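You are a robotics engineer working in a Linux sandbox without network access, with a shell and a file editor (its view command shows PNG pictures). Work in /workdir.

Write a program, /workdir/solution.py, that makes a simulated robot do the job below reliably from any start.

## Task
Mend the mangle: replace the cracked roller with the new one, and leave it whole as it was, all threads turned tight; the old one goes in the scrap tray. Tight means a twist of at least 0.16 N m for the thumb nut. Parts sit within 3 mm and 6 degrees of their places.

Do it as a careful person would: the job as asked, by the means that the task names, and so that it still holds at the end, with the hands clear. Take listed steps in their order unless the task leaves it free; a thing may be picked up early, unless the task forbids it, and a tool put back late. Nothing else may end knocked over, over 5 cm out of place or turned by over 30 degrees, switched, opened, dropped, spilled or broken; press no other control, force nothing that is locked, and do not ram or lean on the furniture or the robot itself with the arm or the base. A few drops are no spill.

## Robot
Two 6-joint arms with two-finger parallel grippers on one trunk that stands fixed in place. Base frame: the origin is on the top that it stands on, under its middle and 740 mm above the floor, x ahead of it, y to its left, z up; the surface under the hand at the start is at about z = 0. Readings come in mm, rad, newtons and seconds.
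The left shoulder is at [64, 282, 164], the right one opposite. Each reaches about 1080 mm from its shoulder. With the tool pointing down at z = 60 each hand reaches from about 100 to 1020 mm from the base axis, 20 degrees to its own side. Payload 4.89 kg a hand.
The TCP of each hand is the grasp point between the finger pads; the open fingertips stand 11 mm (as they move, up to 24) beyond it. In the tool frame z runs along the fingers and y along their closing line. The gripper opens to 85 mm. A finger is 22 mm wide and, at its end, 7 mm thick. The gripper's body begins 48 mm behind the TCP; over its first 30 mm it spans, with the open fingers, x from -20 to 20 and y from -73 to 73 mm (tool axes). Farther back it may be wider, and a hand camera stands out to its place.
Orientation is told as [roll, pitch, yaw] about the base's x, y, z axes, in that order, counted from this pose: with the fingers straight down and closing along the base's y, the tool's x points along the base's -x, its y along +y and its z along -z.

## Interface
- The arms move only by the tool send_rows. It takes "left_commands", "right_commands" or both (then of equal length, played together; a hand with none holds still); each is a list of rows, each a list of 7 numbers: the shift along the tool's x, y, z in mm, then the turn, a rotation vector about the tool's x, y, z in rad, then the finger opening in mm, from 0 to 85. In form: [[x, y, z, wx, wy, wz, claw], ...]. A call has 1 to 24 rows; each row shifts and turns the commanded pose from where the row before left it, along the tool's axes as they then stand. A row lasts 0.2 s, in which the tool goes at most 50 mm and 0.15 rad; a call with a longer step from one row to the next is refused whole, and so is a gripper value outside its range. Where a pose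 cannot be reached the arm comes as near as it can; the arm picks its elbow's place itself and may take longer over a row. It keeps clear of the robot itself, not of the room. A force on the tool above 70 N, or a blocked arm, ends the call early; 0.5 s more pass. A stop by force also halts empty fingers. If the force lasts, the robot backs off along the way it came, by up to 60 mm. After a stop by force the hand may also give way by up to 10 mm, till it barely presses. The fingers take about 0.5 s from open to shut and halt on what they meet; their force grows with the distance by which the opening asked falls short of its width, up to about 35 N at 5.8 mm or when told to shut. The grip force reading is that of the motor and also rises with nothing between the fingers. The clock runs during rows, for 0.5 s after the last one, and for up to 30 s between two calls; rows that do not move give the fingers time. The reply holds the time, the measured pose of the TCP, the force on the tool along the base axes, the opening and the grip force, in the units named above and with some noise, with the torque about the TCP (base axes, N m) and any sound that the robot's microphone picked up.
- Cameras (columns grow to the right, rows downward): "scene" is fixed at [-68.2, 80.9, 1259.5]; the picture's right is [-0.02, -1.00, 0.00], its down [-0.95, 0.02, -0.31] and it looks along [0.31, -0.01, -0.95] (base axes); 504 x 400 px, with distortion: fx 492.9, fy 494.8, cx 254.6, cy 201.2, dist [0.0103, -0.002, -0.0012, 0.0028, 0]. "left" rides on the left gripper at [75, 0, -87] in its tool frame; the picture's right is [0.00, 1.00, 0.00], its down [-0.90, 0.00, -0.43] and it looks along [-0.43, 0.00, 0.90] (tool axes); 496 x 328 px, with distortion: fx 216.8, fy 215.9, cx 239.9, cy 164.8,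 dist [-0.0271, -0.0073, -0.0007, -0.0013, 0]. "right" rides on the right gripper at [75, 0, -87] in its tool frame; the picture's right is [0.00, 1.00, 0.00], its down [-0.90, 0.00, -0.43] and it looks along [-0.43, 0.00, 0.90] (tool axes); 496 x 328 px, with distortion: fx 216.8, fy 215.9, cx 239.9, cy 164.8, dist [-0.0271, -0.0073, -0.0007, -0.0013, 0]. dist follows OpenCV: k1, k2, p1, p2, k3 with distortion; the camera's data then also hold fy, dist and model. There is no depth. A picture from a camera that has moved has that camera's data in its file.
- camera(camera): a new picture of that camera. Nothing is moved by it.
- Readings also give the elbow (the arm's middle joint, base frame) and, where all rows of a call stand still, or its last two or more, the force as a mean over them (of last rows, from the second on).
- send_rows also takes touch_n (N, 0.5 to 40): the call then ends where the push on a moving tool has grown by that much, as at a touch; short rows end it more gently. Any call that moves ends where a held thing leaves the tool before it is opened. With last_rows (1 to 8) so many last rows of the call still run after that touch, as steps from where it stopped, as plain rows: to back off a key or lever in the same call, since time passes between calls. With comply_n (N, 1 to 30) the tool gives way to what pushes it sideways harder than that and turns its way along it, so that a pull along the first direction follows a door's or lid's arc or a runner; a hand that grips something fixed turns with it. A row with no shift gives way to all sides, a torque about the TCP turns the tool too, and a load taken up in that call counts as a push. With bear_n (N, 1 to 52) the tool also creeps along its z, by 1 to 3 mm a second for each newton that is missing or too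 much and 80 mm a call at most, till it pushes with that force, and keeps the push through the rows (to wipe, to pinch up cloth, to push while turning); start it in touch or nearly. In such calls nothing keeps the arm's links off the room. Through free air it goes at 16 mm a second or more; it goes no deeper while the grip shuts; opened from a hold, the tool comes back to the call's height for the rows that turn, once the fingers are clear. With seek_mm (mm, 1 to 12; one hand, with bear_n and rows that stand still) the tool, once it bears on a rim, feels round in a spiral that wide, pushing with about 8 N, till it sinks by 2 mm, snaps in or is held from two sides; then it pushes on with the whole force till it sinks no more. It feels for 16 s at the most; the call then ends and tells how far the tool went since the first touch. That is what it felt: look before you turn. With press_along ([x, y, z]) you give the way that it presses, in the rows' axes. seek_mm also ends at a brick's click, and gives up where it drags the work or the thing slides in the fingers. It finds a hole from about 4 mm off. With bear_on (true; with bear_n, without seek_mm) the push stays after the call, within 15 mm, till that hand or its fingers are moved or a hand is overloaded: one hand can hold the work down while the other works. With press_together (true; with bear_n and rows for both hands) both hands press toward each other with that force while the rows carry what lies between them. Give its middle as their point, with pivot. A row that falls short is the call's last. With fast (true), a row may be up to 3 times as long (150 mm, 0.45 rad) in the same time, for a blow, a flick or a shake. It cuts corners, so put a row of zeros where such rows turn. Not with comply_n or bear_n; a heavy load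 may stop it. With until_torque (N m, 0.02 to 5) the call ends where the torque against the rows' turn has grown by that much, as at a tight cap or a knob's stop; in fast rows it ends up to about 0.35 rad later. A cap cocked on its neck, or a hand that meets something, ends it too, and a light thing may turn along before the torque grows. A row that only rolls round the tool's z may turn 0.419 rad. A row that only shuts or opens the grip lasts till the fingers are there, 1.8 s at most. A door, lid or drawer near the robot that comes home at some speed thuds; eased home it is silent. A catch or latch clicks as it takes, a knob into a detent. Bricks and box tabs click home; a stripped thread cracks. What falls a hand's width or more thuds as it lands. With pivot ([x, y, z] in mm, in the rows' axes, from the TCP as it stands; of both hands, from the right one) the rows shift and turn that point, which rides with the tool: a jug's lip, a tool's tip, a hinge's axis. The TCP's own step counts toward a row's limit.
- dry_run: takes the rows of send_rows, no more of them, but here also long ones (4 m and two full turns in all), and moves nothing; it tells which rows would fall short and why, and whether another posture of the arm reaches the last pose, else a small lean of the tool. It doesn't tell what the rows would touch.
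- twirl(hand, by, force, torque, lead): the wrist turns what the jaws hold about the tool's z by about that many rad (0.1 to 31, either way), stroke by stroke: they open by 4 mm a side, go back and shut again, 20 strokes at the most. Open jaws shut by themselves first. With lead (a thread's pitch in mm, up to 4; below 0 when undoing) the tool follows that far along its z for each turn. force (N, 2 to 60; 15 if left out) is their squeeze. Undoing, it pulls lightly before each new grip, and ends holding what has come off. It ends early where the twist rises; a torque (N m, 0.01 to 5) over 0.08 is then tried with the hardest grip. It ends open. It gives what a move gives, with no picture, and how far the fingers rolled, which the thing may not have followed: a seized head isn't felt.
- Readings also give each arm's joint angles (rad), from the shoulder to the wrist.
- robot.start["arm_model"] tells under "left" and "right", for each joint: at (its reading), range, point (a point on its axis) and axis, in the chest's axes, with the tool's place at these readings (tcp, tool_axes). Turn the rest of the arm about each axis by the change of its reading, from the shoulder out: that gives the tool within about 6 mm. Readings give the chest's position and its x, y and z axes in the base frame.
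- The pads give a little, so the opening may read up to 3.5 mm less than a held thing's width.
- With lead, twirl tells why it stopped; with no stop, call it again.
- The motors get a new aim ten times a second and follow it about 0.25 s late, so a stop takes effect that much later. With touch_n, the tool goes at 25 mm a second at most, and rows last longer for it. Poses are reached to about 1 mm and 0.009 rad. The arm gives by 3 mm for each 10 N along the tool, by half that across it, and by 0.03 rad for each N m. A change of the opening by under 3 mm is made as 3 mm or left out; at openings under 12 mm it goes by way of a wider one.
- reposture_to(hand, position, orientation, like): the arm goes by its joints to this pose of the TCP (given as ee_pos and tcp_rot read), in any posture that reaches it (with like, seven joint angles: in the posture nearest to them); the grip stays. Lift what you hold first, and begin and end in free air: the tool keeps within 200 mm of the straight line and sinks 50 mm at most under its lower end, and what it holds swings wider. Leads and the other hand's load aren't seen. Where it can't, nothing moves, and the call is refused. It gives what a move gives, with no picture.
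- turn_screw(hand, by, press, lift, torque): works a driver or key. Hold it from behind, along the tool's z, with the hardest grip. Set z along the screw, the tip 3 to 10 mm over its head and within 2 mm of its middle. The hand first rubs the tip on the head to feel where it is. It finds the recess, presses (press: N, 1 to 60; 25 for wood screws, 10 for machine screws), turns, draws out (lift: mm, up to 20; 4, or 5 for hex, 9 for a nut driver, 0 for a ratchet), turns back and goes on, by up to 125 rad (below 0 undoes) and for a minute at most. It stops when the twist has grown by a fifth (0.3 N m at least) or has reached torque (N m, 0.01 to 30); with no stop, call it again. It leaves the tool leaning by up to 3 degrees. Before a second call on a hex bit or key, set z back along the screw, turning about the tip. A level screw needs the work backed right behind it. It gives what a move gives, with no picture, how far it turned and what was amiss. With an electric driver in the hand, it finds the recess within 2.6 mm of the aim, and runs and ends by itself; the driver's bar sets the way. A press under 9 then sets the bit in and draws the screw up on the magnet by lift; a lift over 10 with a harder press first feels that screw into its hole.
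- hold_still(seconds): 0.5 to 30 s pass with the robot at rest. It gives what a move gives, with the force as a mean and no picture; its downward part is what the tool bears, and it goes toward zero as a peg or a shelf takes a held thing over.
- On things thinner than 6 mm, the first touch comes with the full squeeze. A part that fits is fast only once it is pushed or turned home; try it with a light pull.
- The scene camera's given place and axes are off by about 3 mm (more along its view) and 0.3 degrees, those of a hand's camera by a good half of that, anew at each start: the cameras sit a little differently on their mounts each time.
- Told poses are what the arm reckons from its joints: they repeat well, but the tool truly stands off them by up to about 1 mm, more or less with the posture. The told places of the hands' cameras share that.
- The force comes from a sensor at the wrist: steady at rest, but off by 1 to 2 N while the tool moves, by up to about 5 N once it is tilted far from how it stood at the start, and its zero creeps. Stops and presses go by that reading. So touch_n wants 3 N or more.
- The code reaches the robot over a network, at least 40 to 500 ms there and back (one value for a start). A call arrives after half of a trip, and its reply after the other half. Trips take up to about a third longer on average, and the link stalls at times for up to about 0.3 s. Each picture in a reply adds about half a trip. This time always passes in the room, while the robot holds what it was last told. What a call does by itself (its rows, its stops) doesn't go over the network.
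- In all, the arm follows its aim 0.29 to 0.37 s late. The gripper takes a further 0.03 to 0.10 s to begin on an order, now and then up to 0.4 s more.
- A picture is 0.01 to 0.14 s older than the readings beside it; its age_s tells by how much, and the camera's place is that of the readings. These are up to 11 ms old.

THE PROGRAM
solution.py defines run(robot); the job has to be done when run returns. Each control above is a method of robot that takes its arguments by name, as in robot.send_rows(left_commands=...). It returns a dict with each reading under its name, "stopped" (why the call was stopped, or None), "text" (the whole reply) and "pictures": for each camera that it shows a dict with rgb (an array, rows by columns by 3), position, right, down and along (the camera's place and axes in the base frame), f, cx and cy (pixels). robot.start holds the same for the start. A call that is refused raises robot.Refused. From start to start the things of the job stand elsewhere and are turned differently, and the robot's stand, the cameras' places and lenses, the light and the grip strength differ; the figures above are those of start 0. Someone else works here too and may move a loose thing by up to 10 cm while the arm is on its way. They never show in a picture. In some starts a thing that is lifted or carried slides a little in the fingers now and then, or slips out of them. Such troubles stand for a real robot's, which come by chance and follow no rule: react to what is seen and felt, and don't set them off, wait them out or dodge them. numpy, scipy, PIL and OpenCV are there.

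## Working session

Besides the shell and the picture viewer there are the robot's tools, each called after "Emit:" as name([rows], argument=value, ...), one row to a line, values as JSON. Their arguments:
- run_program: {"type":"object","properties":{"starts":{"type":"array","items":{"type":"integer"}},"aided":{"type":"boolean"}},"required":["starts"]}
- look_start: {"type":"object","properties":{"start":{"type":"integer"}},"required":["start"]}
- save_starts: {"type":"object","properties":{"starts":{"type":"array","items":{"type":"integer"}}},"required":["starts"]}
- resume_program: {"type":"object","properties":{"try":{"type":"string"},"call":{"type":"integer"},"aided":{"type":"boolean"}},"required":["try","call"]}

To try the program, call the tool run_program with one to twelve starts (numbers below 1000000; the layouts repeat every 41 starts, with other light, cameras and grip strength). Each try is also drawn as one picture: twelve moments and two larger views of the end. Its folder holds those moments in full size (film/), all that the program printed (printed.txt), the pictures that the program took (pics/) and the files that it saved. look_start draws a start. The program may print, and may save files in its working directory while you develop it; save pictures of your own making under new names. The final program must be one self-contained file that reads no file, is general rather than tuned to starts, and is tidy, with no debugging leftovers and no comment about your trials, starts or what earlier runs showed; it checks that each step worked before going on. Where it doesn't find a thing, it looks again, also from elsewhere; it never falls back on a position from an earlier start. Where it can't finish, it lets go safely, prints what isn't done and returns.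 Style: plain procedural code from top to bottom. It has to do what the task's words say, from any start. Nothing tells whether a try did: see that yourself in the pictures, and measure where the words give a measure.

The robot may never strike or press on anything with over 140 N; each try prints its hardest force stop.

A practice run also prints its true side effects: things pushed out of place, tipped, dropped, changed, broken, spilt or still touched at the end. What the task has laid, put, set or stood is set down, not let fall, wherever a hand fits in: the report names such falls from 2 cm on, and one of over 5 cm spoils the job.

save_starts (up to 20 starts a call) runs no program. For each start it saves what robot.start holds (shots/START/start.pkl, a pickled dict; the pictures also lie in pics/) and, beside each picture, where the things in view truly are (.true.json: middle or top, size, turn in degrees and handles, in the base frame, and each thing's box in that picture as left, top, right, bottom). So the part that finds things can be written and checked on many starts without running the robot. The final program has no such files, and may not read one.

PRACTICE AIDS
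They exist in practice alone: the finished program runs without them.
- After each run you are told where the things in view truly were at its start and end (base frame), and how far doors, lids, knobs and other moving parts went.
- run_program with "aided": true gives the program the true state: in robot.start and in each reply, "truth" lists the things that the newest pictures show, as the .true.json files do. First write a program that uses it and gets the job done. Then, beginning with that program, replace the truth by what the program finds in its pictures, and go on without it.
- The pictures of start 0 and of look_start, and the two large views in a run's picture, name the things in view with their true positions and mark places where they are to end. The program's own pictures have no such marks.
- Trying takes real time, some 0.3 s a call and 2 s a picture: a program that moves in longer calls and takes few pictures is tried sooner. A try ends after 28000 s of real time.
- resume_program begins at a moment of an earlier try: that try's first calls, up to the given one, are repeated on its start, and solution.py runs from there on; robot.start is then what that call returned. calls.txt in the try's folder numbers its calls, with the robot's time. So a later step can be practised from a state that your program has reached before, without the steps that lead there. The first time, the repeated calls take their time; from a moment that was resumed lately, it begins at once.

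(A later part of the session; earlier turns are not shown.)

```bash
cd /workdir/dev; cat vis.py mod.py find.py
```

```text
# ---------------------------------------------------------------- pictures

# Colours relative to the table's: log(R/G), log(G/B), log(brightness).
COLOURS = {
    'table': [(0.01, 0.02, -0.25), (0, -0.01, 0), (-0.03, -0.06, 0.25), (0.01, 0.03, -0.7)],
    'wood': [(0, 0.13, 0), (-0.02, 0.09, 0.35), (-0.04, 0.05, 0.5), (-0.1, 0.04, 0.6)],
    'brass': [(0, 0.32, 0), (-0.04, 0.24, 0.45), (-0.12, 0.14, 0.8), (0.04, 0.48, -0.3)],
    'orange': [(0.12, 0.28, -0.3), (0.08, 0.18, -0.1), (0.16, 0.38, -0.7), (0.09, 0.17, -0.8)],
    'cream': [(-0.16, -0.12, 0.55), (-0.14, -0.09, 0.1)],
    'glare': [(-0.22, -0.22, 0.85), (-0.22, -0.05, 0.9)],
    'grey': [(-0.17, -0.15, -0.6), (-0.35, -0.45, -0.4), (-0.45, -0.35, 0.2)],
    'black': [(-0.17, -0.15, -1.2), (-0.08, -0.05, -1.4)],
    'green': [(-0.5, 0, -0.55), (-0.38, -0.1, 0.15), (-0.3, 0.05, -0.7)],
    'red': [(0.25, -0.2, -0.1), (0.5, -0.17, -0.5), (0.75, -0.1, -1.2)],
}


def tints(view):
    red, green, blue = np.moveaxis(np.log(cv2.GaussianBlur(view['rgb'], (0, 0), 0.8) + 6), -1, 0)
    return np.dstack([red - green, green - blue, green])


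def commonest(tint, guess):
    """The commonest tint near a guess, deep shadows left aside."""
    lit = tint[tint[..., 2] > guess[2] - 1]
    for _ in range(4):
        close = lit[np.linalg.norm(lit[:, :2] - guess[:2], axis=1) < 0.05]
        guess = np.median(close, axis=0) if len(close) > 200 else guess
    return guess


def colour_shares(view):
    """For each colour class, how far every pixel belongs to it. Overexposed pixels count as glare."""
    tint, scale = tints(view), np.float32([1.3, 1.0, 0.18])
    tint = (tint - commonest(tint, world['tint'][view['hand']])) * scale
    unlike = np.stack([np.min([np.linalg.norm(tint - scale * np.float32(shade), axis=2) for shade in shades], axis=0)
                       for shades in COLOURS.values()])
    unlike[list(COLOURS).index('glare')] *= (view['rgb'][..., :2] < (250, 200)).any(axis=2)
    weight = np.exp((unlike.min(axis=0) - unlike) / 0.015)
    return dict(zip(COLOURS, weight / weight.sum(axis=0)))


def project(view, points):
    local = (points - view['position']) @ view['axes']
    return local[..., :2] / np.maximum(local[..., 2:], 1.0) * view['focal'] + view['centre']


def sample(image, pixels):
    """The image at these pixels; zero outside it."""
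    flat = np.clip(pixels, -9, 2000).reshape(-1, 2).astype(np.float32)
    flat = np.pad(flat, ((0, -len(flat) % 1024), (0, 0))).reshape(-1, 1024, 2)
    values = cv2.remap(image, flat, None, cv2.INTER_LINEAR).reshape(-1, *image.shape[2:])
    return values[:pixels.size // 2].reshape(pixels.shape[:-1] + image.shape[2:])


def fill_hull(image, view, points, value):
    if ((points - view['position']) @ view['axes'][:, 2]).min() > 5:
        hull = cv2.convexHull(np.clip(project(view, points), -4000, 4000).round().astype(np.int32))
        cv2.fillConvexPoly(image, hull, value)


def make_view(picture, hand, tool, opening):
    """A picture without distortion, with its camera's pose and a mask of what the fingers leave free."""
    matrix = np.array([[picture['f'], 0, picture['cx']], [0, picture['fy'], picture['cy']], [0, 0, 1]])
    rgb = cv2.undistort(picture['rgb'].astype(np.float32), matrix, np.array(picture['dist'], float))
    (p, R), (position, axes) = tool, world['mount'][hand]
    view = {'hand': hand, 'rgb': rgb, 'position': p + R @ position, 'axes': R @ axes,
            'focal': np.diag(matrix)[:2], 'centre': matrix[:2, 2] - 0.5}
    mixed = rgb @ np.float32([[0.33, 1.2, 0], [0.34, -1.2, 1.2], [0.33, 0, -1.2]])
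    view['mixed'] = cv2.GaussianBlur(mixed, (0, 0), 0.6)
    free = cv2.erode((rgb.max(axis=2) > 0).astype(np.float32), np.ones((7, 7)), borderValue=0)
    half, tip = opening / 2, tip_reach(opening)
    finger = [(12, half + 0.5, tip + 1), (12, half + 8, tip + 1), (12, half + 17, tip - 14), (12, half + 0.5, tip - 38)]
    links = [(20, half, tip - 39), (17, half + 31, tip - 42), (20, 10, -62), (17, half / 2 + 52, -68), (20, 12, -85)]
    for piece in (finger, links, [(13, 0, -47), (13, 38, -47), (38, 0, -70), (38, 38, -70)]):
        for side in (-1, 1):
            points = np.array([(sign * x, side * y, z) for x, y, z in piece for sign in (-1, 1)])
            fill_hull(free, view, p + points @ R.T, 0)
    view['free'] = free
    return view


# ---------------------------------------------------------------- fitting outlines

def line(start, end, pitch=3.0):
    """Points along a straight edge, each with the edge's direction."""
    start, end = np.array(start, float), np.array(end, float)
    length = np.linalg.norm(end - start)
    count = int(min(length / pitch, 45)) + 1
    steps = (np.arange(count)[:, None] + 0.5) / count
    return np.hstack([start + steps * (end - start), np.tile((end - start) / length, (count, 1))])


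def ring(centre, axis, radius):
    """Points round a circular edge, each with the edge's direction."""
    first, second = np.roll(axis, 1), np.roll(axis, 2)
    angles = np.linspace(0, 2 * PI, int(12 + 2 * radius), endpoint=False)[:, None]
    return np.hstack([centre + radius * (np.cos(angles) * first + np.sin(angles) * second),
                      np.cos(angles) * second - np.sin(angles) * first])


def shape(bricks=(), drums=(), marks=()):
    """A model made of bricks (centre, size), drums (centre, axis, radius, length) and further edges."""
    edges, hulls = list(marks), []
    for centre, size in bricks:
        centre, half = np.array(centre, float), np.array(size) / 2
        for axis in np.eye(3):
            for first, second in ((1, 1), (1, -1), (-1, 1), (-1, -1)):
                middle = centre + half * (first * np.roll(axis, 1) + second * np.roll(axis, 2))
                edges.append(line(middle - half * axis, middle + half * axis))
        normals = np.vstack([np.eye(3), -np.eye(3)])
        hulls.append((normals, normals @ centre + np.tile(half, 2) - 0.3))
    for centre, axis, radius, length in drums:
        edges += [ring(centre + end * axis * length / 2, axis, radius) for end in (-1, 1)]
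        normals = np.vstack([axis, -axis, ring(0, axis, 1.0)[:, :3]])
        reach = np.r_[[length / 2 - 0.3] * 2, np.full(len(normals) - 2, 0.965 * radius)]
        hulls.append((normals, normals @ centre + reach))
    boxes = list(bricks) + [(centre, np.where(axis, length, 2 * radius)) for centre, axis, radius, length in drums]
    return {'edges': np.vstack(edges), 'hulls': hulls, 'drums': drums, 'boxes': boxes}


def seen_edges(model, eye):
    """The model's edge points, with their directions, that can be seen from eye (in its own axes)."""
    edges = [model['edges']]
    for centre, axis, radius, length in model['drums']:
        toward = eye - centre - axis * ((eye - centre) @ axis)
        near = radius / max(np.linalg.norm(toward), 1e-6)
        if near < 0.9:
            for side in (-1, 1):
                limb = centre + near * (near * toward + side * np.sqrt(1 - near ** 2) * np.cross(axis, toward))
                edges.append(line(limb - axis * length / 2, limb + axis * length / 2))
    edges = np.vstack(edges)
    for normals, offsets in model['hulls']:
        rate = (eye - edges[:, :3]) @ normals.T
        cross = (offsets - edges[:, :3] @ normals.T) / np.where(np.abs(rate) < 1e-9, 1e-9, rate)
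        enter, leave = np.where(rate < 0, cross, 0).max(axis=1), np.where(rate >= 0, cross, 1).min(axis=1)
        edges = edges[np.maximum(enter, 0) >= leave]
    return edges


def match_edges(view, model, pose, reach):
    """For each seen edge point: the Jacobian, the way to the nearest step in the picture, and how clear that is."""
    p, R = pose
    edges = seen_edges(model, (view['position'] - p) @ R)
    pixels = project(view, p + edges[:, :3] @ R.T)
    keep = sample(view['free'], pixels) > 0.9
    edges, pixels = edges[keep], pixels[keep]
    if len(edges) == 0:
        return np.zeros((0, 6)), np.zeros(0), np.zeros(0)
    points = edges[:, :3]
    moved = [project(view, p + (points + 0.01 * step) @ R.T) - pixels
             for step in [edges[:, 3:], X, Y, Z, *(np.cross(axis, points) / 100 for axis in np.eye(3))]]
    along = moved[0] / np.maximum(np.linalg.norm(moved[0], axis=1, keepdims=True), 1e-9)
    across = along[:, ::-1] * [-1, 1]
    jacobian = np.stack([(step * across).sum(axis=1) for step in moved[1:]], axis=1) * np.repeat([100, 10000], 3)
    ways = np.arange(-reach - 1, reach + 1.01, 0.5)
    grid = pixels[:, None] + ways[:, None] * across[:, None]
    profile = sum(sample(view['mixed'], grid + shift * along[:, None]) for shift in (-1.2, 0, 1.2)) / 3
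    slope = np.linalg.norm(profile[:, 2:] - profile[:, :-2], axis=2)
    clear = slope / (0.06 * profile[:, 1:-1, 0] + 4)
    clear = clear ** 2 / (1 + clear ** 2) * (sample(view['free'], grid[:, 1:-1]) > 0.9)
    peaks = (slope[:, 1:-1] >= slope[:, :-2]) & (slope[:, 1:-1] > slope[:, 2:])
    merit = peaks * clear[:, 1:-1] * np.exp(-0.5 * (ways[2:-2] / (0.7 * reach)) ** 2)
    rows, best = np.arange(len(points)), merit.argmax(axis=1)
    before, peak, after = (slope[rows, best + step] for step in range(3))
    way = ways[2:-2][best] + 0.25 * np.clip((after - before) / np.maximum(2 * peak - before - after, 1e-6), -1, 1)
    return jacobian, way, clear[rows, best + 1] * peaks[rows, best]


def fit_pose(views, model, pose, slack, reaches=(5, 5, 4, 3, 2, 2, 2)):
    """Pull a model's outline onto the pictures' edges. slack is the doubt in mm and rad, in the model's axes.

    Returns the pose and the share of the outline that found an edge."""
    p, R = pose
    total, stiffness, share = np.zeros(6), np.diag(1 / np.maximum(slack, 1e-5) ** 2), 0.0
    for reach in reaches:
        jacobian, way, clear = (np.concatenate(column) for column in
                                zip(*[match_edges(view, model, (p, R), reach) for view in views]))
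        if len(way) < 20:
            return pose, 0.0
        step = np.zeros(6)
        for tolerance in reach * np.array([1.0, 0.5, 0.3, 0.25]):
            weight = clear ** 2 / (1 + ((way - jacobian @ step) / tolerance) ** 2) ** 2 * min(1, 150 / len(way))
            step = np.linalg.solve(jacobian.T @ (weight[:, None] * jacobian) + stiffness,
                                   jacobian.T @ (weight * way) - stiffness @ total)
        p, R, total = p + R @ step[:3], R @ spin(step[3:]), total + step
        share = np.mean(clear * np.exp(-0.5 * ((way - jacobian @ step) / 0.7) ** 2))
    return (p, R), share


# ---------------------------------------------------------------- the things

# The robot's own mast and its foot, and the place of a camera on its hand.
MAST = [((0, 0, 40), np.eye(3), (96, 96, 80)), ((-28, 0, 92), np.eye(3), (212, 62, 32)),
        ((-108, 0, 560), spin(-0.18 * Y), (60, 60, 920))]
CAMERA_MOUNT = np.array([75.0, 0.0, -87.0]), Rotation.from_euler('xyz', [-25.49, 0, 90], degrees=True).as_matrix()

# Straight pieces of the open gripper's outline, as its own camera sees them (tool axes, one side).
GRIPPER_OUTLINE = [((10.99, 47.98, 7.92), (11.08, 43.3, 7.49)), ((6.68, 42.0, 9.6), (-6.53, 41.84, 9.02)),
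                   ((-9.26, 41.97, 5.54), (-9.48, 42.05, -22.33)), ((11.69, 12.89, -49.16), (11.36, 7.51, -48.98)),
                   ((11.35, 5.84, -49.48), (11.37, 1.0, -50.8)), ((7.59, 55.67, -2.13), (7.69, 55.65, -19.66)),
                   ((11.84, 43.65, 3.94), (11.93, 43.6, -23.62))]

# Each part in its own axes, from its middle: x is the way that lies along the rollers, z is up.
NUT = shape(drums=[(2 * Z, Z, 14.8, 12), (-6 * Z, Z, 8.5, 4)], marks=[ring(end * 8 * Z, Z, 3.9) for end in (-1, 1)])
NUT_DISC, NUT_BOSS = (shape(drums=[drum]) for drum in NUT['drums'])
BLOCK = shape(bricks=[((-10.4, 0, -3), (2.8, 31.5, 48)), ((10.4, 0, -3), (2.8, 31.5, 48)), ((0, 0, -3), (18, 18, 48))],
              drums=[(24.3 * Z, Z, 7.5, 6.6)])
YOKE = shape(bricks=[(ORIGIN, (304, 32, 16))],
             marks=[ring(side * ROD_V * X + end * 8 * Z, Z, 4.75) for side in (-1, 1) for end in (-1, 1)])
ROLLER = shape(drums=[(ORIGIN, X, 21, 168), (ORIGIN, X, 8.4, 229)])
TRAY = shape(bricks=[(side * 138 * X, (4, 115, 30)) for side in (-1, 1)]
             + [(side * 55.5 * Y, (280, 4, 30)) for side in (-1, 1)])
CRADLE = shape(bricks=[(-9 * Z, (140, 60, 8)), (-60 * X, (20, 60, 26)), (60 * X, (20, 60, 26))])


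def calibrate(hand, picture):
    """Correct the camera's place on the hand by the outline of the open fingers in its picture."""
    position, axes = world['mount'][hand]
    view = make_view(picture, hand, (ORIGIN, np.eye(3)), 85)
    view['free'][:-3] = 1
    model = shape(marks=[line(np.multiply(a, (1, side, 1)) - position, np.multiply(b, (1, side, 1)) - position, 1.5)
                         for a, b in GRIPPER_OUTLINE for side in (-1, 1)])
    starts = [ORIGIN] + [sign * 2.5 * axes[:, i] for sign in (-1, 1) for i in range(3)]
    slack = np.array([2, 2, 2, 0.0015, 0.0015, 0.0015])
    (p, R), share = max((fit_pose([view], model, (position + start, np.eye(3)), slack, (8, 6, 4, 3, 2, 2))
                         for start in starts), key=lambda result: result[1])
    if share > 0.6:
        world['mount'][hand] = R.T @ (position - p) + position, R.T @ axes


# ---------------------------------------------------------------- searching pictures

UPRIGHT, ON_END, ON_SIDE, UPSIDE_DOWN = np.eye(3), spin(Y * PI / 2), spin(X * PI / 2), spin(X * PI)

# size: the box that holds it, coloured: the part of that box that shows its colours; rests: the ways it may lie;
# turns: how many headings are tried; share: how much of its outline must be seen to believe it;
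# grip: the TCP's height over its middle; free: the lift that takes it clear of its seat;
# bias: how far its outline, seen between the fingers, stands off its true place (tool axes).
KINDS = {
    'nut': dict(model=NUT, size=(29, 29, 16), colours=('brass', 'orange', 'glare'), turns=12, share=0.42,
                rests=(UPRIGHT, UPSIDE_DOWN, ON_SIDE), grip=18.5, free=22, bias=(0.6, 0, -0.5)),
    'block': dict(model=BLOCK, size=(24, 32, 54), colours=('orange', 'brass', 'black'), turns=24, share=0.36,
                  rests=(UPRIGHT, UPSIDE_DOWN, ON_END, ON_SIDE), grip=24.5, free=35, bias=(1.0, 0, 0.3)),
    'yoke': dict(model=YOKE, size=(304, 32, 16), colours=('wood', 'brass', 'glare'), turns=45, share=0.5,
                 rests=(UPRIGHT, ON_SIDE), grip=17.5, free=46, bias=(0, 0, 1.8)),
    'old roller': dict(model=ROLLER, size=(229, 42, 42), coloured=(168, 42, 42), colours=('orange', 'brass'),
                       turns=21, share=0.35, rests=(UPRIGHT,), grip=8, free=55, bias=ORIGIN),
    'new roller': dict(model=ROLLER, size=(226, 42, 42), colours=('cream', 'glare'),
                       turns=21, share=0.4, rests=(UPRIGHT,), grip=8, free=55, bias=ORIGIN),
    'tray': dict(model=TRAY, size=(280, 115, 30), colours=('red',), turns=15, rests=(UPRIGHT,)),
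    'cradle': dict(model=CRADLE, size=(140, 60, 26), colours=('wood', 'glare'), turns=15, rests=(UPRIGHT,)),
    'plate': dict(size=(282, 110, 12), colours=('green',), turns=15, rests=(UPRIGHT,)),
}
KINDS = {kind: {'kind': kind, 'coloured': entry['size'], **entry} for kind, entry in KINDS.items()}


def shares(view, *colours):
    if 'shares' not in view:
        view['shares'] = colour_shares(view)
    return view['free'] * sum(view['shares'][colour] for colour in colours)


def cast(view, pixels, height):
    """Where the rays through these pixels come down to a height."""
    rays = np.c_[(pixels - view['centre']) / view['focal'], np.ones(len(pixels))] @ view['axes'].T
    return (view['position'] + rays * (height - view['position'][2]) / np.minimum(rays[:, 2:], -1e-3))[:, :2]


def ground_under(view):
    """Where each pixel's ray comes down to the table's height."""
    return cast(view, np.argwhere(view['free'] >= 0)[:, ::-1], 0).reshape(*view['free'].shape, 2)


def table_tint(view):
    """The table's tint in this camera, from the stretch right in front of the robot."""
    ahead = (np.abs(ground_under(view) - (300, 0)) < (170, 450)).all(axis=2) & (view['free'] > 0)
    tint = tints(view)[ahead]
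    return commonest(tint, np.median(tint, axis=0))


def table_bounds(views):
    """The lowest and the highest x and y at which the views show the table's top."""
    masks = [cv2.morphologyEx(np.uint8(shares(view, 'table') > 0.5), cv2.MORPH_OPEN, np.ones((9, 9))) for view in views]
    points = np.vstack([cast(view, np.argwhere(mask)[:, ::-1], 0) for view, mask in zip(views, masks)])
    if len(points) < 1000:
        raise Stuck('the table is not to be seen')
    return np.percentile(points, [0.03, 99.97], axis=0)


def colour_layers(view, colours, hidden):
    """Where the colours show, and where they could show: over the table and beside the hidden boxes."""
    free, ground = view['free'].copy(), ground_under(view)
    low, high = world['table']
    free[((ground < (NEAREST_X, low[1])) | (ground > high - (8, 12))).any(axis=2)] = 0
    for solid in hidden:
        fill_hull(free, view, corners(solid), 0)
    return np.dstack([free * shares(view, *colours), free])


def colour_score(layered, size, rest, places):
    """How well a box at each of these places (x, y, z, slope, yaw) is filled, and not overrun, by the colour."""
    half = np.array(size) / 2
    inner = half - np.minimum(0.3 * half, 5)
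    inside = np.stack(np.meshgrid(*[np.linspace(-h, h, int(np.clip(h / 8 + 2, 2, 8))) for h in inner]), -1)
    inside = inside.reshape(-1, 3) @ rest.T
    a, b, c = np.abs(rest) @ half
    rim = np.array([point for t in np.linspace(-0.7, 0.7, 5) for sign in (-1, 1)
                    for point in ((t * a, sign * (b + 5), c), (sign * (a + 5), t * b, c))])
    points = np.vstack([inside, rim, rim * (1, 1, -1)])
    points = places[:, None, :3] + points @ Rotation.from_euler('yz', places[:, 3:]).inv().as_matrix()
    score = 0
    for view, layers in layered:
        values = sample(layers, project(view, points))
        filled, seen = values[:, :len(inside)].mean(axis=1).T
        overrun = values[:, len(inside):, 0].reshape(len(places), 2, -1).min(axis=1).mean(axis=1)
        score += (2 * filled / (1 + seen) - 0.8 * overrun) / len(layered)
    return score


def best_places(layered, size, rest, places, step):
    """The best few of these places, each refined in ever smaller steps, as scores with poses."""
    if len(places) == 0:
        return []
    scores = np.concatenate([colour_score(layered, size, rest, part)
                             for part in np.array_split(places, len(places) // 5000 + 1)])
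    steps = np.array(list(itertools.product(*[np.unique(np.arange(-2, 3) * width) for width in step])))
    peaks, found = [], []
    for _ in range(4):
        if scores.max() < 0.2:
            break
        place = places[scores.argmax()]
        scores[np.linalg.norm(places[:, :3] - place[:3], axis=1) < min((np.abs(rest) @ size)[:2].max() / 2, 45)] = 0
        for shrink in (1.0, 0.7, 0.4, 0.2):
            tries = place + steps * shrink
            merit = colour_score(layered, size, rest, tries)
            place = tries[merit > merit.max() - 0.005].mean(axis=0)
        if not any(np.linalg.norm((place - peak)[:3]) < 3 and abs(np.sin(place[4] - peak[4])) < 0.15 for peak in peaks):
            peaks.append(place)
            found.append((merit.max(), (place[:3], spin(Z * place[4]) @ spin(Y * place[3]) @ rest)))
    return found


def search(view, thing, hidden=(), near=None, radius=150.0, floor=0.0):
    """Rough poses of a thing that rests at the height floor, best first, each with its score."""
    layers = colour_layers(view, thing['colours'], hidden)
    pixels = np.argwhere(layers[..., 0] > 0.5)[:, ::-1]
    size, found = thing['coloured'], []
    for rest in thing['rests']:
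        half = np.abs(rest) @ size / 2
        pitch, height, turn = half[:2].min() / 3, floor + half[2], 2 * PI / thing['turns']
        seeds = cast(view, pixels, height)
        if near is not None:
            seeds = seeds[np.linalg.norm(seeds - near[:2], axis=1) < radius]
        seeds = np.unique((seeds / pitch).round(), axis=0) * pitch
        places = np.array([(x, y, height, 0, turn * i)
                           for x, y in seeds[::len(seeds) // 1200 + 1] for i in range(thing['turns'])])
        found += best_places([(view, layers)], size, rest, places, (pitch, pitch, 0, 0, turn / 2))
    return sorted(found, key=lambda entry: -entry[0])


def is_possible(thing, pose):
    """Whether a thing could have this pose without going through the table or the mangle."""
    spheres = placed(filling(thing), *pose)
    return lowest(spheres) > -10 and gap(spheres * (1, 1, 1, 0), stack(world['fixed'])) > -10


def search_leaning(layered, thing, near):
    """Rough poses of a long thing that may lie at any height and slope, from views of several sides."""
    grid = np.mgrid[-220:221:12, -220:221:12, 10:260:12].reshape(3, -1).T + near * (1, 1, 0)
    filled, seen = np.sum([sample(layers, project(view, grid)) for view, layers in layered], axis=0).T
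    stacked = stack(world['fixed'])
    seeds = [point for point in grid[(seen > 1.5) & (filled > 0.6 * seen)] if gap(np.c_[[point], 0], stacked) > 3]
    places = np.array([(*seed, slope, yaw) for seed in seeds[::len(seeds) // 1500 + 1]
                       for slope in np.arange(0.1, 1.2, 0.2) if np.sin(slope) * thing['size'][0] / 2 < seed[2] + 10
                       for yaw in np.arange(0, 2 * PI, PI / 12.5)])
    return best_places(layered, thing['coloured'], UPRIGHT, places, (5, 5, 6, 0.06, 0.06))


def fit_thing(views, thing, pose, sideways, upward, yaw, reaches=(6, 5, 4, 3, 2, 2)):
    """Fit a resting thing's outline; the doubts are given along the base's axes."""
    share_out = np.abs(pose[1].T)
    slack = np.r_[share_out @ (sideways, sideways, upward), share_out @ (0, 0, yaw)]
    (p, R), share = fit_pose(views, thing['model'], pose, slack, reaches)
    R = spin(Z * Rotation.from_matrix(R @ pose[1].T).as_rotvec()[2]) @ pose[1]
    return (np.r_[p[:2], max(p[2], half_height(thing, R))], R), share


def leaflet_boxes(views):
    """Boxes for the leaflet, a tent of card, from the long line in which its front meets the table."""
    points = []
    for view in views:
        card = np.uint8(colour_layers(view, ('cream', 'glare'), ())[..., 0] > 0.5)
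        card = cv2.morphologyEx(card, cv2.MORPH_OPEN, np.ones((5, 5)))
        beside = cv2.dilate(np.uint8(shares(view, 'table') > 0.5), np.ones((3, 3)))
        points.append(cast(view, np.argwhere(card & beside)[:, ::-1], 0))
    points = np.vstack(points + [np.zeros((1, 2))])
    best = points[:0]
    for yaw in np.arange(-0.7, 0.7, 0.012):
        depth = points @ heading(yaw)[:2]
        for level in np.unique((depth / 4).round()) * 4:
            inliers = points[np.abs(depth - level) < 4]
            if len(inliers) > len(best):
                best, R, front = inliers, spin(Z * yaw), level
    across = np.sort(best @ R[:2, 1])
    across = max(np.split(across, np.flatnonzero(np.diff(across) > 120) + 1), key=len)
    if np.ptp(across) < 250:
        return []
    foot, width = R @ (front, (across[0] + across[-1]) / 2, 0), 420 + abs(420 - np.ptp(across))
    return [box(foot + R @ (70, 0, 131), R @ spin(Y * 0.46), (8, width, 296)),
            box(foot + R @ (162, 0, 133), R, (64, width, 266)), box(foot + R @ (115, 0, 40), R, (150, width, 80))]
```

```bash
cd /workdir/dev; cat dbg.py resumed.py probe.py sab.py ed.py lg.sh; echo ------; cat t49.py; echo -----; cat cov.py; echo -----; cat mock.py; echo ----; cat t23.py
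```

```text
# ======== debugging wrappers (never in the final file)
import pickle, time, traceback, functools
np.set_printoptions(suppress=True, linewidth=200, precision=1)
DBG = {'n': 0, 'truth': None, 'last': {}}
say = print
TRUE_NAME = {'nut': 'thumb nut', 'block': 'bearing block', 'yoke': 'yoke bar', 'old roller': 'cracked roller', 'new roller': 'new roller', 'tray': 'scrap tray', 'cradle': 'roller cradle'}


def log(*a):
    with open('log.txt', 'a') as f: say(f"{world['reply']['t']:.0f}", *a, file=f)


def print(*a):
    log(*a); say(*a)


def state(hand):
    r = world['reply']; h = hand
    return f"{h[0]} {r[h+'_ee_pos']} {r[h+'_tcp_rot']} F{force(h).round(1).tolist()} T{r[h+'_ft_torque']} op {r[h+'_opening']} " + ' '.join(l for l in r['text'].split('\n') if 'heard' in l)


class Spy:
    def __init__(s, robot): s.r = robot
    def __getattr__(s, n): return getattr(s.r, n)
    def camera(s, camera):
        r = s.r.camera(camera=camera); DBG['n'] += 1; DBG['truth'] = r.get('truth')
        tag = '-'.join(f.name for f in traceback.extract_stack()[-6:-1] if f.name not in ('look', 'inner', 'look_down_on', '_look'))[-40:]
        pickle.dump((dict(r['pictures'][camera]), r.get('truth'), {k: v for k, v in world['reply'].items() if k not in ('pictures', 'truth', 'text', 'arm_model')}), open(f"p{DBG['n']:03d}_{tag.split('-')[-1].replace('_', '')}_{camera}.pkl", 'wb'))
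        return r


def true_near(thing, p):
    c = [t for t in DBG['truth'] or [] if t['name'] == TRUE_NAME.get(thing['kind'])]
    return min(c, key=lambda t: np.linalg.norm(np.array(t['centre']) - p)) if c else None


def versus(thing, pose):
    t = true_near(thing, pose[0])
    s = f"{pose[0]} yaw {np.degrees(bearing(pose[1][:, 0])):.1f} z {pose[1][:, 2].round(1)}"
    return s + (f" | err {pose[0] - t['centre']} tyaw {t['yaw']} tilt {t['tilt']}" if t else ' | no truth')


def wrap_with(name, after=None, before=None):
    f = globals()[name]
    def inner(*a, **k):
        if before: before(*a, **k)
        t0 = time.process_time(); r = f(*a, **k); DBG['dt'] = time.process_time() - t0
        if after: after(r, *a, **k)
        return r
    globals()[name] = inner


def _send(r, hand, rows, **o):
    if not r or o.get('seek_mm') or 'heard' in world['reply']['text']:
        log('  STOP' if not r else '  note', o, (world['reply']['stopped'] or 'none')[:90], state(hand))
        if not world['reply']['stopped'] and not r: log('   TEXT', ' / '.join(l for l in world['reply']['text'].split('\n') if not l.startswith(('left_', 'right_', 'chest', 't:')))[:300])


def _plan(g, thing, goal, failed):
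    if not g: log('plan', thing['name'], goal, 'NONE', f"{DBG['dt']:.1f}s"); return
    e = Rotation.from_matrix(g['R'] @ np.diag([-1., 1, -1])).as_euler('xyz', degrees=True)
    log('plan', thing['name'], goal, g['hand'], g['p'], e, 'jaw', round(g['jaw']), 'off', g['offset'], 'way', [w.round().tolist() for w in g['way']], f"{DBG['dt']:.1f}s")


def _hold(r, hand):
    l = world['load']; p, R = measured(hand); t = true_near(l['thing'], p)
    log(f"  hold p{DBG['n']}", l['thing']['kind'], l['offset'], 'tilt', np.degrees(Rotation.from_matrix(l['level'].T @ l['turn']).as_rotvec()), 'err', (l['offset'] - (t['centre'] - p) @ R) if t else None)


wrap_with('send', _send)
wrap_with('plan', _plan)
wrap_with('check_hold', _hold)
wrap_with('sight', lambda r, views, thing, near: log(f"  sight p{DBG['n']} x{len(views)}", thing['name'], near, '->', versus(thing, r) if r else f'None {true_near(thing, near)}', f"{DBG['dt']:.1f}s"))
wrap_with('trace', lambda r, thing, near: log(f"  trace p{DBG['n']}", thing['name'], near, '->', versus(thing, thing['pose']) + ' ' + thing['at'] + f" axis {thing['pose'][1][:, 0].round(2).tolist()}" if r else f'None {true_near(thing, near)}', f"{DBG['dt']:.1f}s"))
wrap_with('make_out', lambda r, thing, *a, **k: log(f"  make_out p{DBG['n']}", thing['name'], versus(thing, r)))
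wrap_with('find_rod', lambda r, p: log(f"  rod p{DBG['n']}", p, '->', r[0]))
wrap_with('take', lambda r, g: log(f"  take p{DBG['n']}", r, versus(g['thing'], g['thing']['pose']) if g['thing']['pose'] is not g['thing']['seat'] else '', state(g['hand'])))
wrap_with('route', lambda r, hand, s, g, jaw: (r is None or len(r) > 2 or DBG['dt'] > 1.5) and log('  route', hand, s[0], g[0], r and [q[0] for q in r], f"{DBG['dt']:.1f}s"))
wrap_with('fit_in', lambda r, hand, c, R: log('  fit_in', r, held_centre(hand) - c))
wrap_with('lay_down', lambda r, hand, c, R: log('  lay_down', r, c, held_centre(hand) - c))
wrap_with('bring', before=lambda t, g: log('== bring', t['name'], g))
wrap_with('unscrew', lambda r, n: log('== unscrewed', n['name']))
wrap_with('regrip', lambda r, hand, nut, roll, h: log('  regrip', round(h, 1), r, state(hand)))
wrap_with('twist_home', lambda r, hand, nut: log('  twist', r, state(hand)))
wrap_with('note_drop', before=lambda: (log('DROPPED', world['load']['thing']['name'], state(world['load']['hand'])), say('DROPPED', world['load']['thing']['name'])))
wrap_with('survey', lambda r: log('survey', world['origin'], round(world['yaw'], 4), world['main'], 'table', world['table'].tolist(), 'crank', world['fixed'][3][0], 'room', [b[0] for b in world['room']], {n: t['pose'] and t['pose'][0] for n, t in r.items() if t['at'] != 'seat'}))
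_run = run


def run(robot):
    try: _run(Spy(robot))
    except Exception:
        log(traceback.format_exc()); say(traceback.format_exc()[-900:])


def resumed(robot, ox, oy, leaflet=None):
    """Rebuild the world in a resumed try."""
    world.update(robot=robot, reply=robot.start, main=HANDS[0], busy='right', load=None, bumps=0)
    world.update(things=[], blocked=[], origin=300 * X)
    world['aim'] = {hand: measured(hand) for hand in HANDS}
    world['jaw'] = {hand: min(85, reading(hand, 'opening')) for hand in HANDS}
    world['mount'], world['tint'] = {hand: CAMERA_MOUNT for hand in HANDS}, {}
    world['shoulder'] = {'left': np.array([60, 420, 164.]), 'right': np.array([60, -420, 164.])}
    world['feet'] = np.array([(*world['shoulder'][hand][:2], z, 78) for hand in HANDS for z in (0, 50, 100, 160)])
    world['resting'] = {hand: arm_posture(hand, *standby_pose(hand))[2] for hand in HANDS}
    world['fixed'] = world['room'] = [box(*solid) for solid in MAST]
    move('right', np.r_[world['aim']['right'][0][:2], 400])
    views = survey_room()
    o = np.array([ox, oy, 0.])
    world['origin'] = o
    if leaflet:
        R = spin(Z * np.radians(leaflet[2] + 90)); foot = np.r_[leaflet[:2], 0] - R @ (96, 0, 0); width = 430
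        world['room'] += [box(foot + R @ (70, 0, 131), R @ spin(Y * 0.46), (8, width, 296)), box(foot + R @ (162, 0, 133), R, (64, width, 266)), box(foot + R @ (115, 0, 40), R, (150, width, 80))]
    rods = [o + (0, s * ROD_V, 0) for s in (-1, 1)]; place_mangle(*rods, (-1,))
    across, along = spin(Z * world['yaw']), spin(Z * (world['yaw'] + PI / 2))
    for side, word, rod in zip((-1, 1), ('right', 'left'), rods):
        add_thing('nut', f'the {word} nut', (np.r_[rod[:2], LOOSE_NUT_Z], across))
        add_thing('block', f'the {word} block', (on_mangle(0, side * BLOCK_V, BLOCK_Z), along * (side, side, 1)))
    add_thing('yoke', 'the yoke', (on_mangle(0, 0, YOKE_Z), along))
    old = add_thing('old roller', 'the cracked roller', (on_mangle(0, 0, ROLLER_Z), along))
    world['tray'], new = add_thing('tray', 'the scrap tray'), add_thing('new roller', 'the new roller', old['seat'])
    world['tray'].update(pose=(o + (20, -345, 15), UPRIGHT), at='table')
    add_thing('cradle', 'the cradle').update(pose=(o + (10, 330, 13), UPRIGHT), at='table')
    return {thing['name']: thing for thing in world['things']}


def lies(thing, p, yaw=0, rest=UPRIGHT, at='table'):
    thing.update(at=at, pose=(np.array(p, float), spin(Z * np.radians(yaw)) @ rest))


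def run(robot):
    world.update(robot=robot, reply=robot.start, load=None)
    world['aim'] = {hand: measured(hand) for hand in HANDS}
    world['jaw'] = {hand: 85 for hand in HANDS}
    world['shoulder'] = {'left': np.array([64, 282, 164.]), 'right': np.array([64, -282, 164.])}
    for hand in HANDS:
        move(hand, *ready_pose(hand))


# ======== practice harness: opens the fingers on purpose, to rehearse the recovery
SAB = {'rng': None, 'armed': False, 'first': True}
_send0, _bring0, _take0 = send, bring, take


def bring(thing, goal):
    if SAB['rng'] is None:
        SAB['rng'] = np.random.default_rng(int(world['robot'].start['pictures']['scene']['rgb'].sum()) + SALT)
    SAB['first'] = True
    return _bring0(thing, goal)


def take(grasp):
    SAB['armed'] = False
    r = _take0(grasp)
    if r:
        SAB['armed'] = SAB['first'] and SAB['rng'].random() < FOCUS[grasp['thing']['kind'].split()[-1]]
        SAB['first'], SAB['at'] = False, SAB['rng'].uniform(2, REACH)
    return r


def send(hand, rows, **o):
    load = world['load']
    if load and SAB['armed'] and not o:
        p, R = world['aim'][hand]; seat = load['thing']['seat'][0]; leaving = load['goal'] != 'seat'
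        for n, row in enumerate(rows):
            p, R = p + R @ row[:3], R @ spin(row[3:6])
            if not leaving and apart(p, seat) < SAB['at']:
                SAB['armed'] = False
                rows = [list(r) for r in rows[:n + 1]] + still_rows(0, 1) + still_rows(min(85, reading(hand, 'opening') + 12), 3)
                world['load'] = None
                _send0(hand, rows); world['load'] = load
                return _send0(hand, still_rows(0, 4))
    return _send0(hand, rows, **o)


SALT, REACH, FOCUS = 0, 8, dict(nut=0.5, block=0.5, yoke=1, roller=1)
def sub(f,a,b,n=1):
    s=open('/workdir/dev/'+f).read(); assert s.count(a)>=1,(f,a); open('/workdir/dev/'+f,'w').write(s.replace(a,b) if n==0 else s.replace(a,b,n))
def func(f,name,new):
    """replace a whole top-level function"""
    import re
    s=open('/workdir/dev/'+f).read(); m=re.search(r'^def '+name+r'\(.*?(?=^\n\n(?:def |# ---|\Z)|\Z)',s,re.S|re.M); assert m,name
    open('/workdir/dev/'+f,'w').write(s[:m.start()]+new.strip('\n')+'\n'+s[m.end():])
#!/bin/bash
# lg.sh dir from-time [to-time]
grep -v regrip /workdir/runs/$1/log.txt | awk -v a=$2 -v b=${3:-99999} '$1+0>=a && $1+0<=b' | sed -e "s/stopped in row [0-9]* (right hand): //; s/the force on the tool changed by as much as was asked; the *r* *//; s/'name': //; s/'size': \[[^]]*\], //; s/\.0\([],]\)/\1/g; s/  */ /g; s/the //g" | sed -e "s,force on tool changed by as much as was asked; r ,,; s, T\[[^]]*\],," | cut -c1-${W:-190}
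------
exec(open('t23.py').read().split("if __name__=='__main__':\n  last")[0])
d='/workdir/runs/029_start500002'; L=rebuild(d)
s=pickle.load(open(f'/workdir/shots/{500002%41}/start.pkl','rb'))
world['shoulder']={h:np.add(s['chest position'],s['arm_model'][h]['point'][0]) for h in HANDS}; print(world['shoulder'],world['table'])
th=dict(KINDS['nut'],name='n')
for k in (9,10):
    v=load_view(glob.glob(f'{d}/p{k:03d}_*')[0]); near=np.array([153,-367,10.])
    for hid in (hiding(th),()):
        r=search(v,th,hid,near,150)
        for score,rough in r[:3]:
            pose,share=fit_thing([v],th,rough,6,0,0.3); print(k,len(hid),round(score,2),rough[0],pose[0],round(share,2),is_believed(v,th,pose,share,score))
    u=project(v,np.array([155,-367,10.])); print({c:round(float(sample(shares(v,c),u)),2) for c in COLOURS}, sample(colour_layers(v,th['colours'],hiding(th)),u))
-----
# Monte Carlo coverage of the grasp planner for fallen small parts.  cov.py zone seed count [srcdir]
import sys,os; __name__='x'; zone,seed,count=sys.argv[1],int(sys.argv[2]),int(sys.argv[3])
src=open('/workdir/dev/mock.py').read()
if len(sys.argv)>4: src=src.replace("/workdir/dev/{n}.py","/workdir/dev/"+sys.argv[4]+"/{n}.py")
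exec(src); import builtins; print=builtins.print
exec(open('/workdir/dev/plan.py').read().split('def mangle_boxes')[1].split('\n\n\n')[0].join(['def true_boxes','']))
def scene(n,name,gone):
    global T,LOG,PARK
    T=layout(n); LOG=[]; PARK=[]; m=Mock(n); begin(m); things=survey(); th=things[name]
    for k in ['the right nut','the left nut','the yoke','the right block'][:gone]:
        t=things[k]
        if t is not th: c,foot,y=parking(t)[0]; t.update(at='table',pose=(foot+t['size'][2]/2*Z,spin(Z*y)))
    return th
def case(i):
    rng=np.random.default_rng(1000*seed+i); n=int(rng.integers(41)); kind=rng.choice(['nut','block'])
    th=scene(n,'the left '+kind,2 if kind=='nut' else 4)
    rn=rng.choice(['UPRIGHT','UPSIDE_DOWN','ON_SIDE'],p=[.45,.4,.15]) if kind=='nut' else rng.choice(['UPRIGHT','ON_END','ON_SIDE'],p=[.2,.4,.4])
    stacked=stack(true_boxes((-1,))+known_boxes(th['name'])[len(world['fixed'])-len(world['room']):])
    while True:
        u,v=rng.uniform(-100,100),rng.uniform(-260,200)
        if zone=='far':
            u,v=rng.normal(0,170),rng.normal(0,230)
            if abs(u)<100 and -260<v<200: continue
        yaw=rng.uniform(-PI,PI); R=spin(Z*yaw)@globals()[rn]; p=on_mangle(u,v,15); p[2]=floor_under(p)+half_height(th,R)
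        s=placed(filling(th),p,R)
        if gap(s,stacked)>-0.5 and p[0]>-30 and min(apart(p,q) for q in world['shoulder'].values())>90: break
    th.update(at='table',pose=(p,R)); return n,th,rn,u,v,yaw
if count:
  bad=0
  only=os.environ.get('ONLY')
  for i in (map(int,only.split()) if only else range(count)):
    n,th,rn,u,v,yaw=case(i); t0=time.time(); g=_plan(th,'table',[]); dt=time.time()-t0
    if not g: bad+=1; print(f"X {i} L{n} {th['kind']} {rn} u{u:.0f} v{v:.0f} z{th['pose'][0][2]:.0f} yaw{np.degrees(yaw):.0f} xy{th['pose'][0][:2]} {dt:.0f}s",flush=True)
    elif dt>15: print('slow',i,round(dt))
  print('bad',bad,'of',count)
-----
# offline planning test with a kinematic stand-in for the robot
import sys,os,json,glob,pickle,time
exec(''.join(open(f'/workdir/dev/{n}.py').read() for n in 'core vis mod find plan look job'.split()))
np.set_printoptions(suppress=True,linewidth=200,precision=0)
def layout(n):
    T={}
    for f in glob.glob(f'/workdir/shots/{n}/pics/*.true.json'):
        for t in json.load(open(f))['things']: T.setdefault(t['name'],t)
    return T
class Mock:
    class Refused(Exception): pass
    def __init__(s,n):
        s.start=pickle.load(open(f'/workdir/shots/{n}/start.pkl','rb')); world['reply']=s.start
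        s.pose={h:measured(h) for h in HANDS}; s.jaw={h:85 for h in HANDS}; s.rows=0; s.width=30
    def hold_still(s,seconds): pass
    def send_rows(s,**k):
        stopped=None
        for h in HANDS:
            rows=k.get(h+'_commands')
            if not rows: continue
            p,R=s.pose[h]
            for r in rows:
                assert np.linalg.norm(r[:3])<=50 and (np.linalg.norm(r[3:6])<=0.15 or (abs(r[3])+abs(r[4])<1e-9 and abs(r[5])<0.419)),r
                p,R=p+R@r[:3],R@spin(r[3:6]); s.rows+=1
            if k.get('touch_n') and world['load'] and p[2]<s.pose[h][0][2]-5: stopped='touch'; p=p+6*Z
            s.pose[h]=p,R; s.jaw[h]=rows[-1][6]
        out=dict(stopped=stopped,text='',t=s.rows*0.2)
        for h in HANDS:
            p,R=s.pose[h]; out[h+'_ee_pos']=p; out[h+'_tcp_rot']=Rotation.from_matrix(R@np.diag([-1.,1,-1])).as_euler('xyz')
            out[h+'_opening']=s.jaw[h] or s.width; out[h+'_wrist_force']=[0,0,0]
        return out
def tp(t): return np.array(t['centre'],float),spin(Z*np.radians(t['yaw']))
def survey():
    y=T['yoke bar']['centre']; o=np.array([round((y[0]+2)/50)*50-1.7,round(y[1]/50)*50,0.])
    world['table']=np.array([[-100,o[1]-795],[o[0]+452,o[1]+795]])
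    far, left = world['table'][1]
    world['room'] += [box((far + 50, 0, 500), UPRIGHT, (100, 3000, 1000)), box((0, left + 50, 500), UPRIGHT, (3000, 100, 1000))]
    if 'mangle leaflet' in T:
        c,R=tp(T['mangle leaflet']); R=R@spin(Z*PI/2); foot=c*(1,1,0)-R@(96,0,0); width=430
        world['room']+=[box(foot+R@(70,0,131),R@spin(Y*0.46),(8,width,296)),box(foot+R@(162,0,133),R,(64,width,266)),box(foot+R@(115,0,40),R,(150,width,80))]
    rods=[o+(0,s*ROD_V,0) for s in(-1,1)]; place_mangle(*rods,(-1,))
    rooms={hand:min(clearance(hand,on_mangle(0,v,260),tool_axes(0),46,stack(world['room'])) for v in(-ROD_V,0,ROD_V)) for hand in HANDS}
    world['main']=max(HANDS,key=lambda h:min(rooms[h],25)-(h=='left'))
    LOG.append(f"o {o[:2]} {world['main']} {rooms['right']:.0f}/{rooms['left']:.0f}")
    across, along = spin(Z * world['yaw']), spin(Z * (world['yaw'] + PI / 2))
    for side, word, rod in zip((-1, 1), ('right', 'left'), rods):
        add_thing('nut', f'the {word} nut', (np.r_[rod[:2], LOOSE_NUT_Z], across))
        add_thing('block', f'the {word} block', (on_mangle(0, side * BLOCK_V, BLOCK_Z), along * (side, side, 1)))
    add_thing('yoke', 'the yoke', (on_mangle(0, 0, YOKE_Z), along))
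    old = add_thing('old roller', 'the cracked roller', (on_mangle(0, 0, ROLLER_Z), along))
    world['tray'], new = add_thing('tray', 'the scrap tray'), add_thing('new roller', 'the new roller')
    world['tray'].update(pose=(o+(20,-345,15),UPRIGHT),at='table'); new.update(pose=tp(T['new roller']),at='table',seat=old['seat'])
    cr=add_thing('cradle','the cradle'); cr.update(pose=tp(T['roller cradle']) if 'roller cradle' in T else (o+(10,330,13),UPRIGHT),at='table')
    return {t['name']:t for t in world['things']}
def look(h): return {'x':1}
def find(t):
    t['at']=None; assert look_down_on(np.r_[t['pose'][0][:2],10],bearing(t['pose'][1][:,0])),'no viewpoint'; t['at']='table'; t['views']=[]
def find_tray(): assert look_down_on(world['tray']['pose'][0],bearing(world['tray']['pose'][1][:,1]),300),'no tray view'
def fit_thing(v,t,pose,*a): return pose,1
def check_hold(h): pass
def unscrew(n): go_to_nut(n,NUT_Z); move(world['main'],world['aim'][world['main']][0]+30*Z)
def tighten(n): unscrew(n); return 0
def print(*a):
    if 'Stopped' in a[0] or 'could not' in a[0]: LOG.append('!!!! '+a[0][:100])
_plan,_route,_release=plan,route,release
def plan(t,goal,failed):
    t0=time.time(); g=_plan(t,goal,failed); dt=time.time()-t0
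    if g:
        world['robot'].width=g['width']-0.7
        e=Rotation.from_matrix(g['R']@np.diag([-1.,1,-1])).as_euler('xyz',degrees=True)
        if t['kind']=='new roller' or failed or abs(e[:2]).max()>1 or dt>2 or VERB: LOG.append(f"[{t['name'][4:]}>{goal} {g['hand'][0]} e{e} off{g['offset']} j{g['jaw']:.0f} way{g['way'][-1]} {dt:.1f}s]")
    else: LOG.append(f"[{t['name'][4:]}>{goal} none {dt:.1f}s]")
    return g
def route(h,s,g,jaw):
    p=g[0]; t0=time.time(); r=_route(h,s,g,jaw); dt=time.time()-t0
    if r is None or len(r)>2 or dt>2: LOG.append(f"(route {h[0]} {world['aim'][h][0]}>{p} {r and len(r)} {dt:.1f}s)")
    return r
def release(h,at):
    t=world['load']['thing']; _release(h,at)
    if at=='table': PARK.append(f"{t['kind'][0]}{t['pose'][0][:2]-world['origin'][:2]}{'|' if abs(t['pose'][1][0,0])>0.7 else '-'}")
VERB=os.environ.get('V')
import builtins
if __name__=='__main__':
  for n in map(int,sys.argv[1:]):
    T=layout(n); LOG=[]; PARK=[]; m=Mock(n); t0=time.time(); run(m)
    builtins.print(n,*LOG,'park',*PARK,f'rows {m.rows} {time.time()-t0:.0f}s',flush=True)
----
exec(open('t20.py').read().split("if __name__")[0])
import json
TN={'yoke':'yoke bar','cracked roller':'cracked roller','new roller':'new roller'}
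KN={'yoke':'yoke','cracked roller':'old roller','new roller':'new roller'}
def rebuild(d):
    cal(d); L=open(d+'/log.txt').read(); m=re.search(r'survey \[(.*?)\].*table (\[\[.*?\]\])',L)
    o=np.array(m[1].split(),float); world['table']=np.array(eval(m[2])); far,left=world['table'][1]
    world['room']=[box(*s) for s in MAST]+[box((far+50,0,500),UPRIGHT,(100,3000,1000)),box((0,left+50,500),UPRIGHT,(3000,100,1000))]
    world['room']+=leaflet_boxes([load_view(f) for f in sorted(glob.glob(d+'/p00[123]_survey*'))])
    place_mangle(o-ROD_V*Y,o+ROD_V*Y,(-1,)); world['things']=[]
    world['shoulder']={'left':np.array([60,420,164.]),'right':np.array([60,-420,164.])}
    return L
def cases():
    for d in sorted(glob.glob('/workdir/runs/020*')):
        L=open(d+'/log.txt').read()
        for m in re.finditer(r'trace p(\d+) the (yoke|cracked roller|new roller)',L):
            k=int(m[1]); fs=[]
            while k>0 and glob.glob(f'{d}/p{k:03d}_*')[0].split('_')[-2] in('trace','<listcomp>') and len(fs)<12: fs.insert(0,glob.glob(f'{d}/p{k:03d}_*')[0]); k-=1
            for i in range(0,len(fs)-3,4): yield d,m[2],fs[i:i+4]
def true_fit(views,th,t):
    c=np.array(t['centre'],float); best=None
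    for yaw in np.radians(t['yaw'])+np.array([0,-.15,.15]):
      for sl in ((0,) if c[2]<22 and th['kind']!='yoke' or c[2]<10 else (-.7,-.35,-0.1,0,0.1,.35,.7)):
        for rest in th['rests']:
            f=fit_pose(views,th['model'],(c,spin(Z*yaw)@spin(Y*sl)@rest),np.array([1,1,1,0,.1,.1]))
            if best is None or f[1]>best[1]: best=f
    return best
if __name__=='__main__':
  last=None; out=[]
  for d,name,fs in cases():
    if d!=last: rebuild(d); last=d
    views=[load_view(f) for f in fs]; th=dict(KINDS[KN[name]],kind=KN[name],name=name)
    t=[x for v in views for x in v['truth'] if x['name']==TN[name]]
    near=np.mean([v['tool'][0] for v in views],axis=0)
    if not t: print(d[-7:],fs[0][-26:-18],name,'no truth'); continue
    (p,R),share=true_fit(views,th,t[-1])
    lay=[(v,colour_layers(v,th['colours'],())) for v in views]
    pl=np.array([[*p,-np.arcsin(R[2,0]),bearing(R[:,0])]])
    cs=[colour_score([l],th.get('coloured',th['size']),UPRIGHT,pl)[0] for l in lay]
    print(d[-7:],os.path.basename(fs[0])[:4],name[:5],p.round(),f'sl {R[2,0]:.2f} off {apart(p,near):.0f} share {share:.2f}',np.round([fit_pose([v],th['model'],(p,R),np.zeros(6),(2,))[1] for v in views],2),'col',np.round(cs,2))
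```

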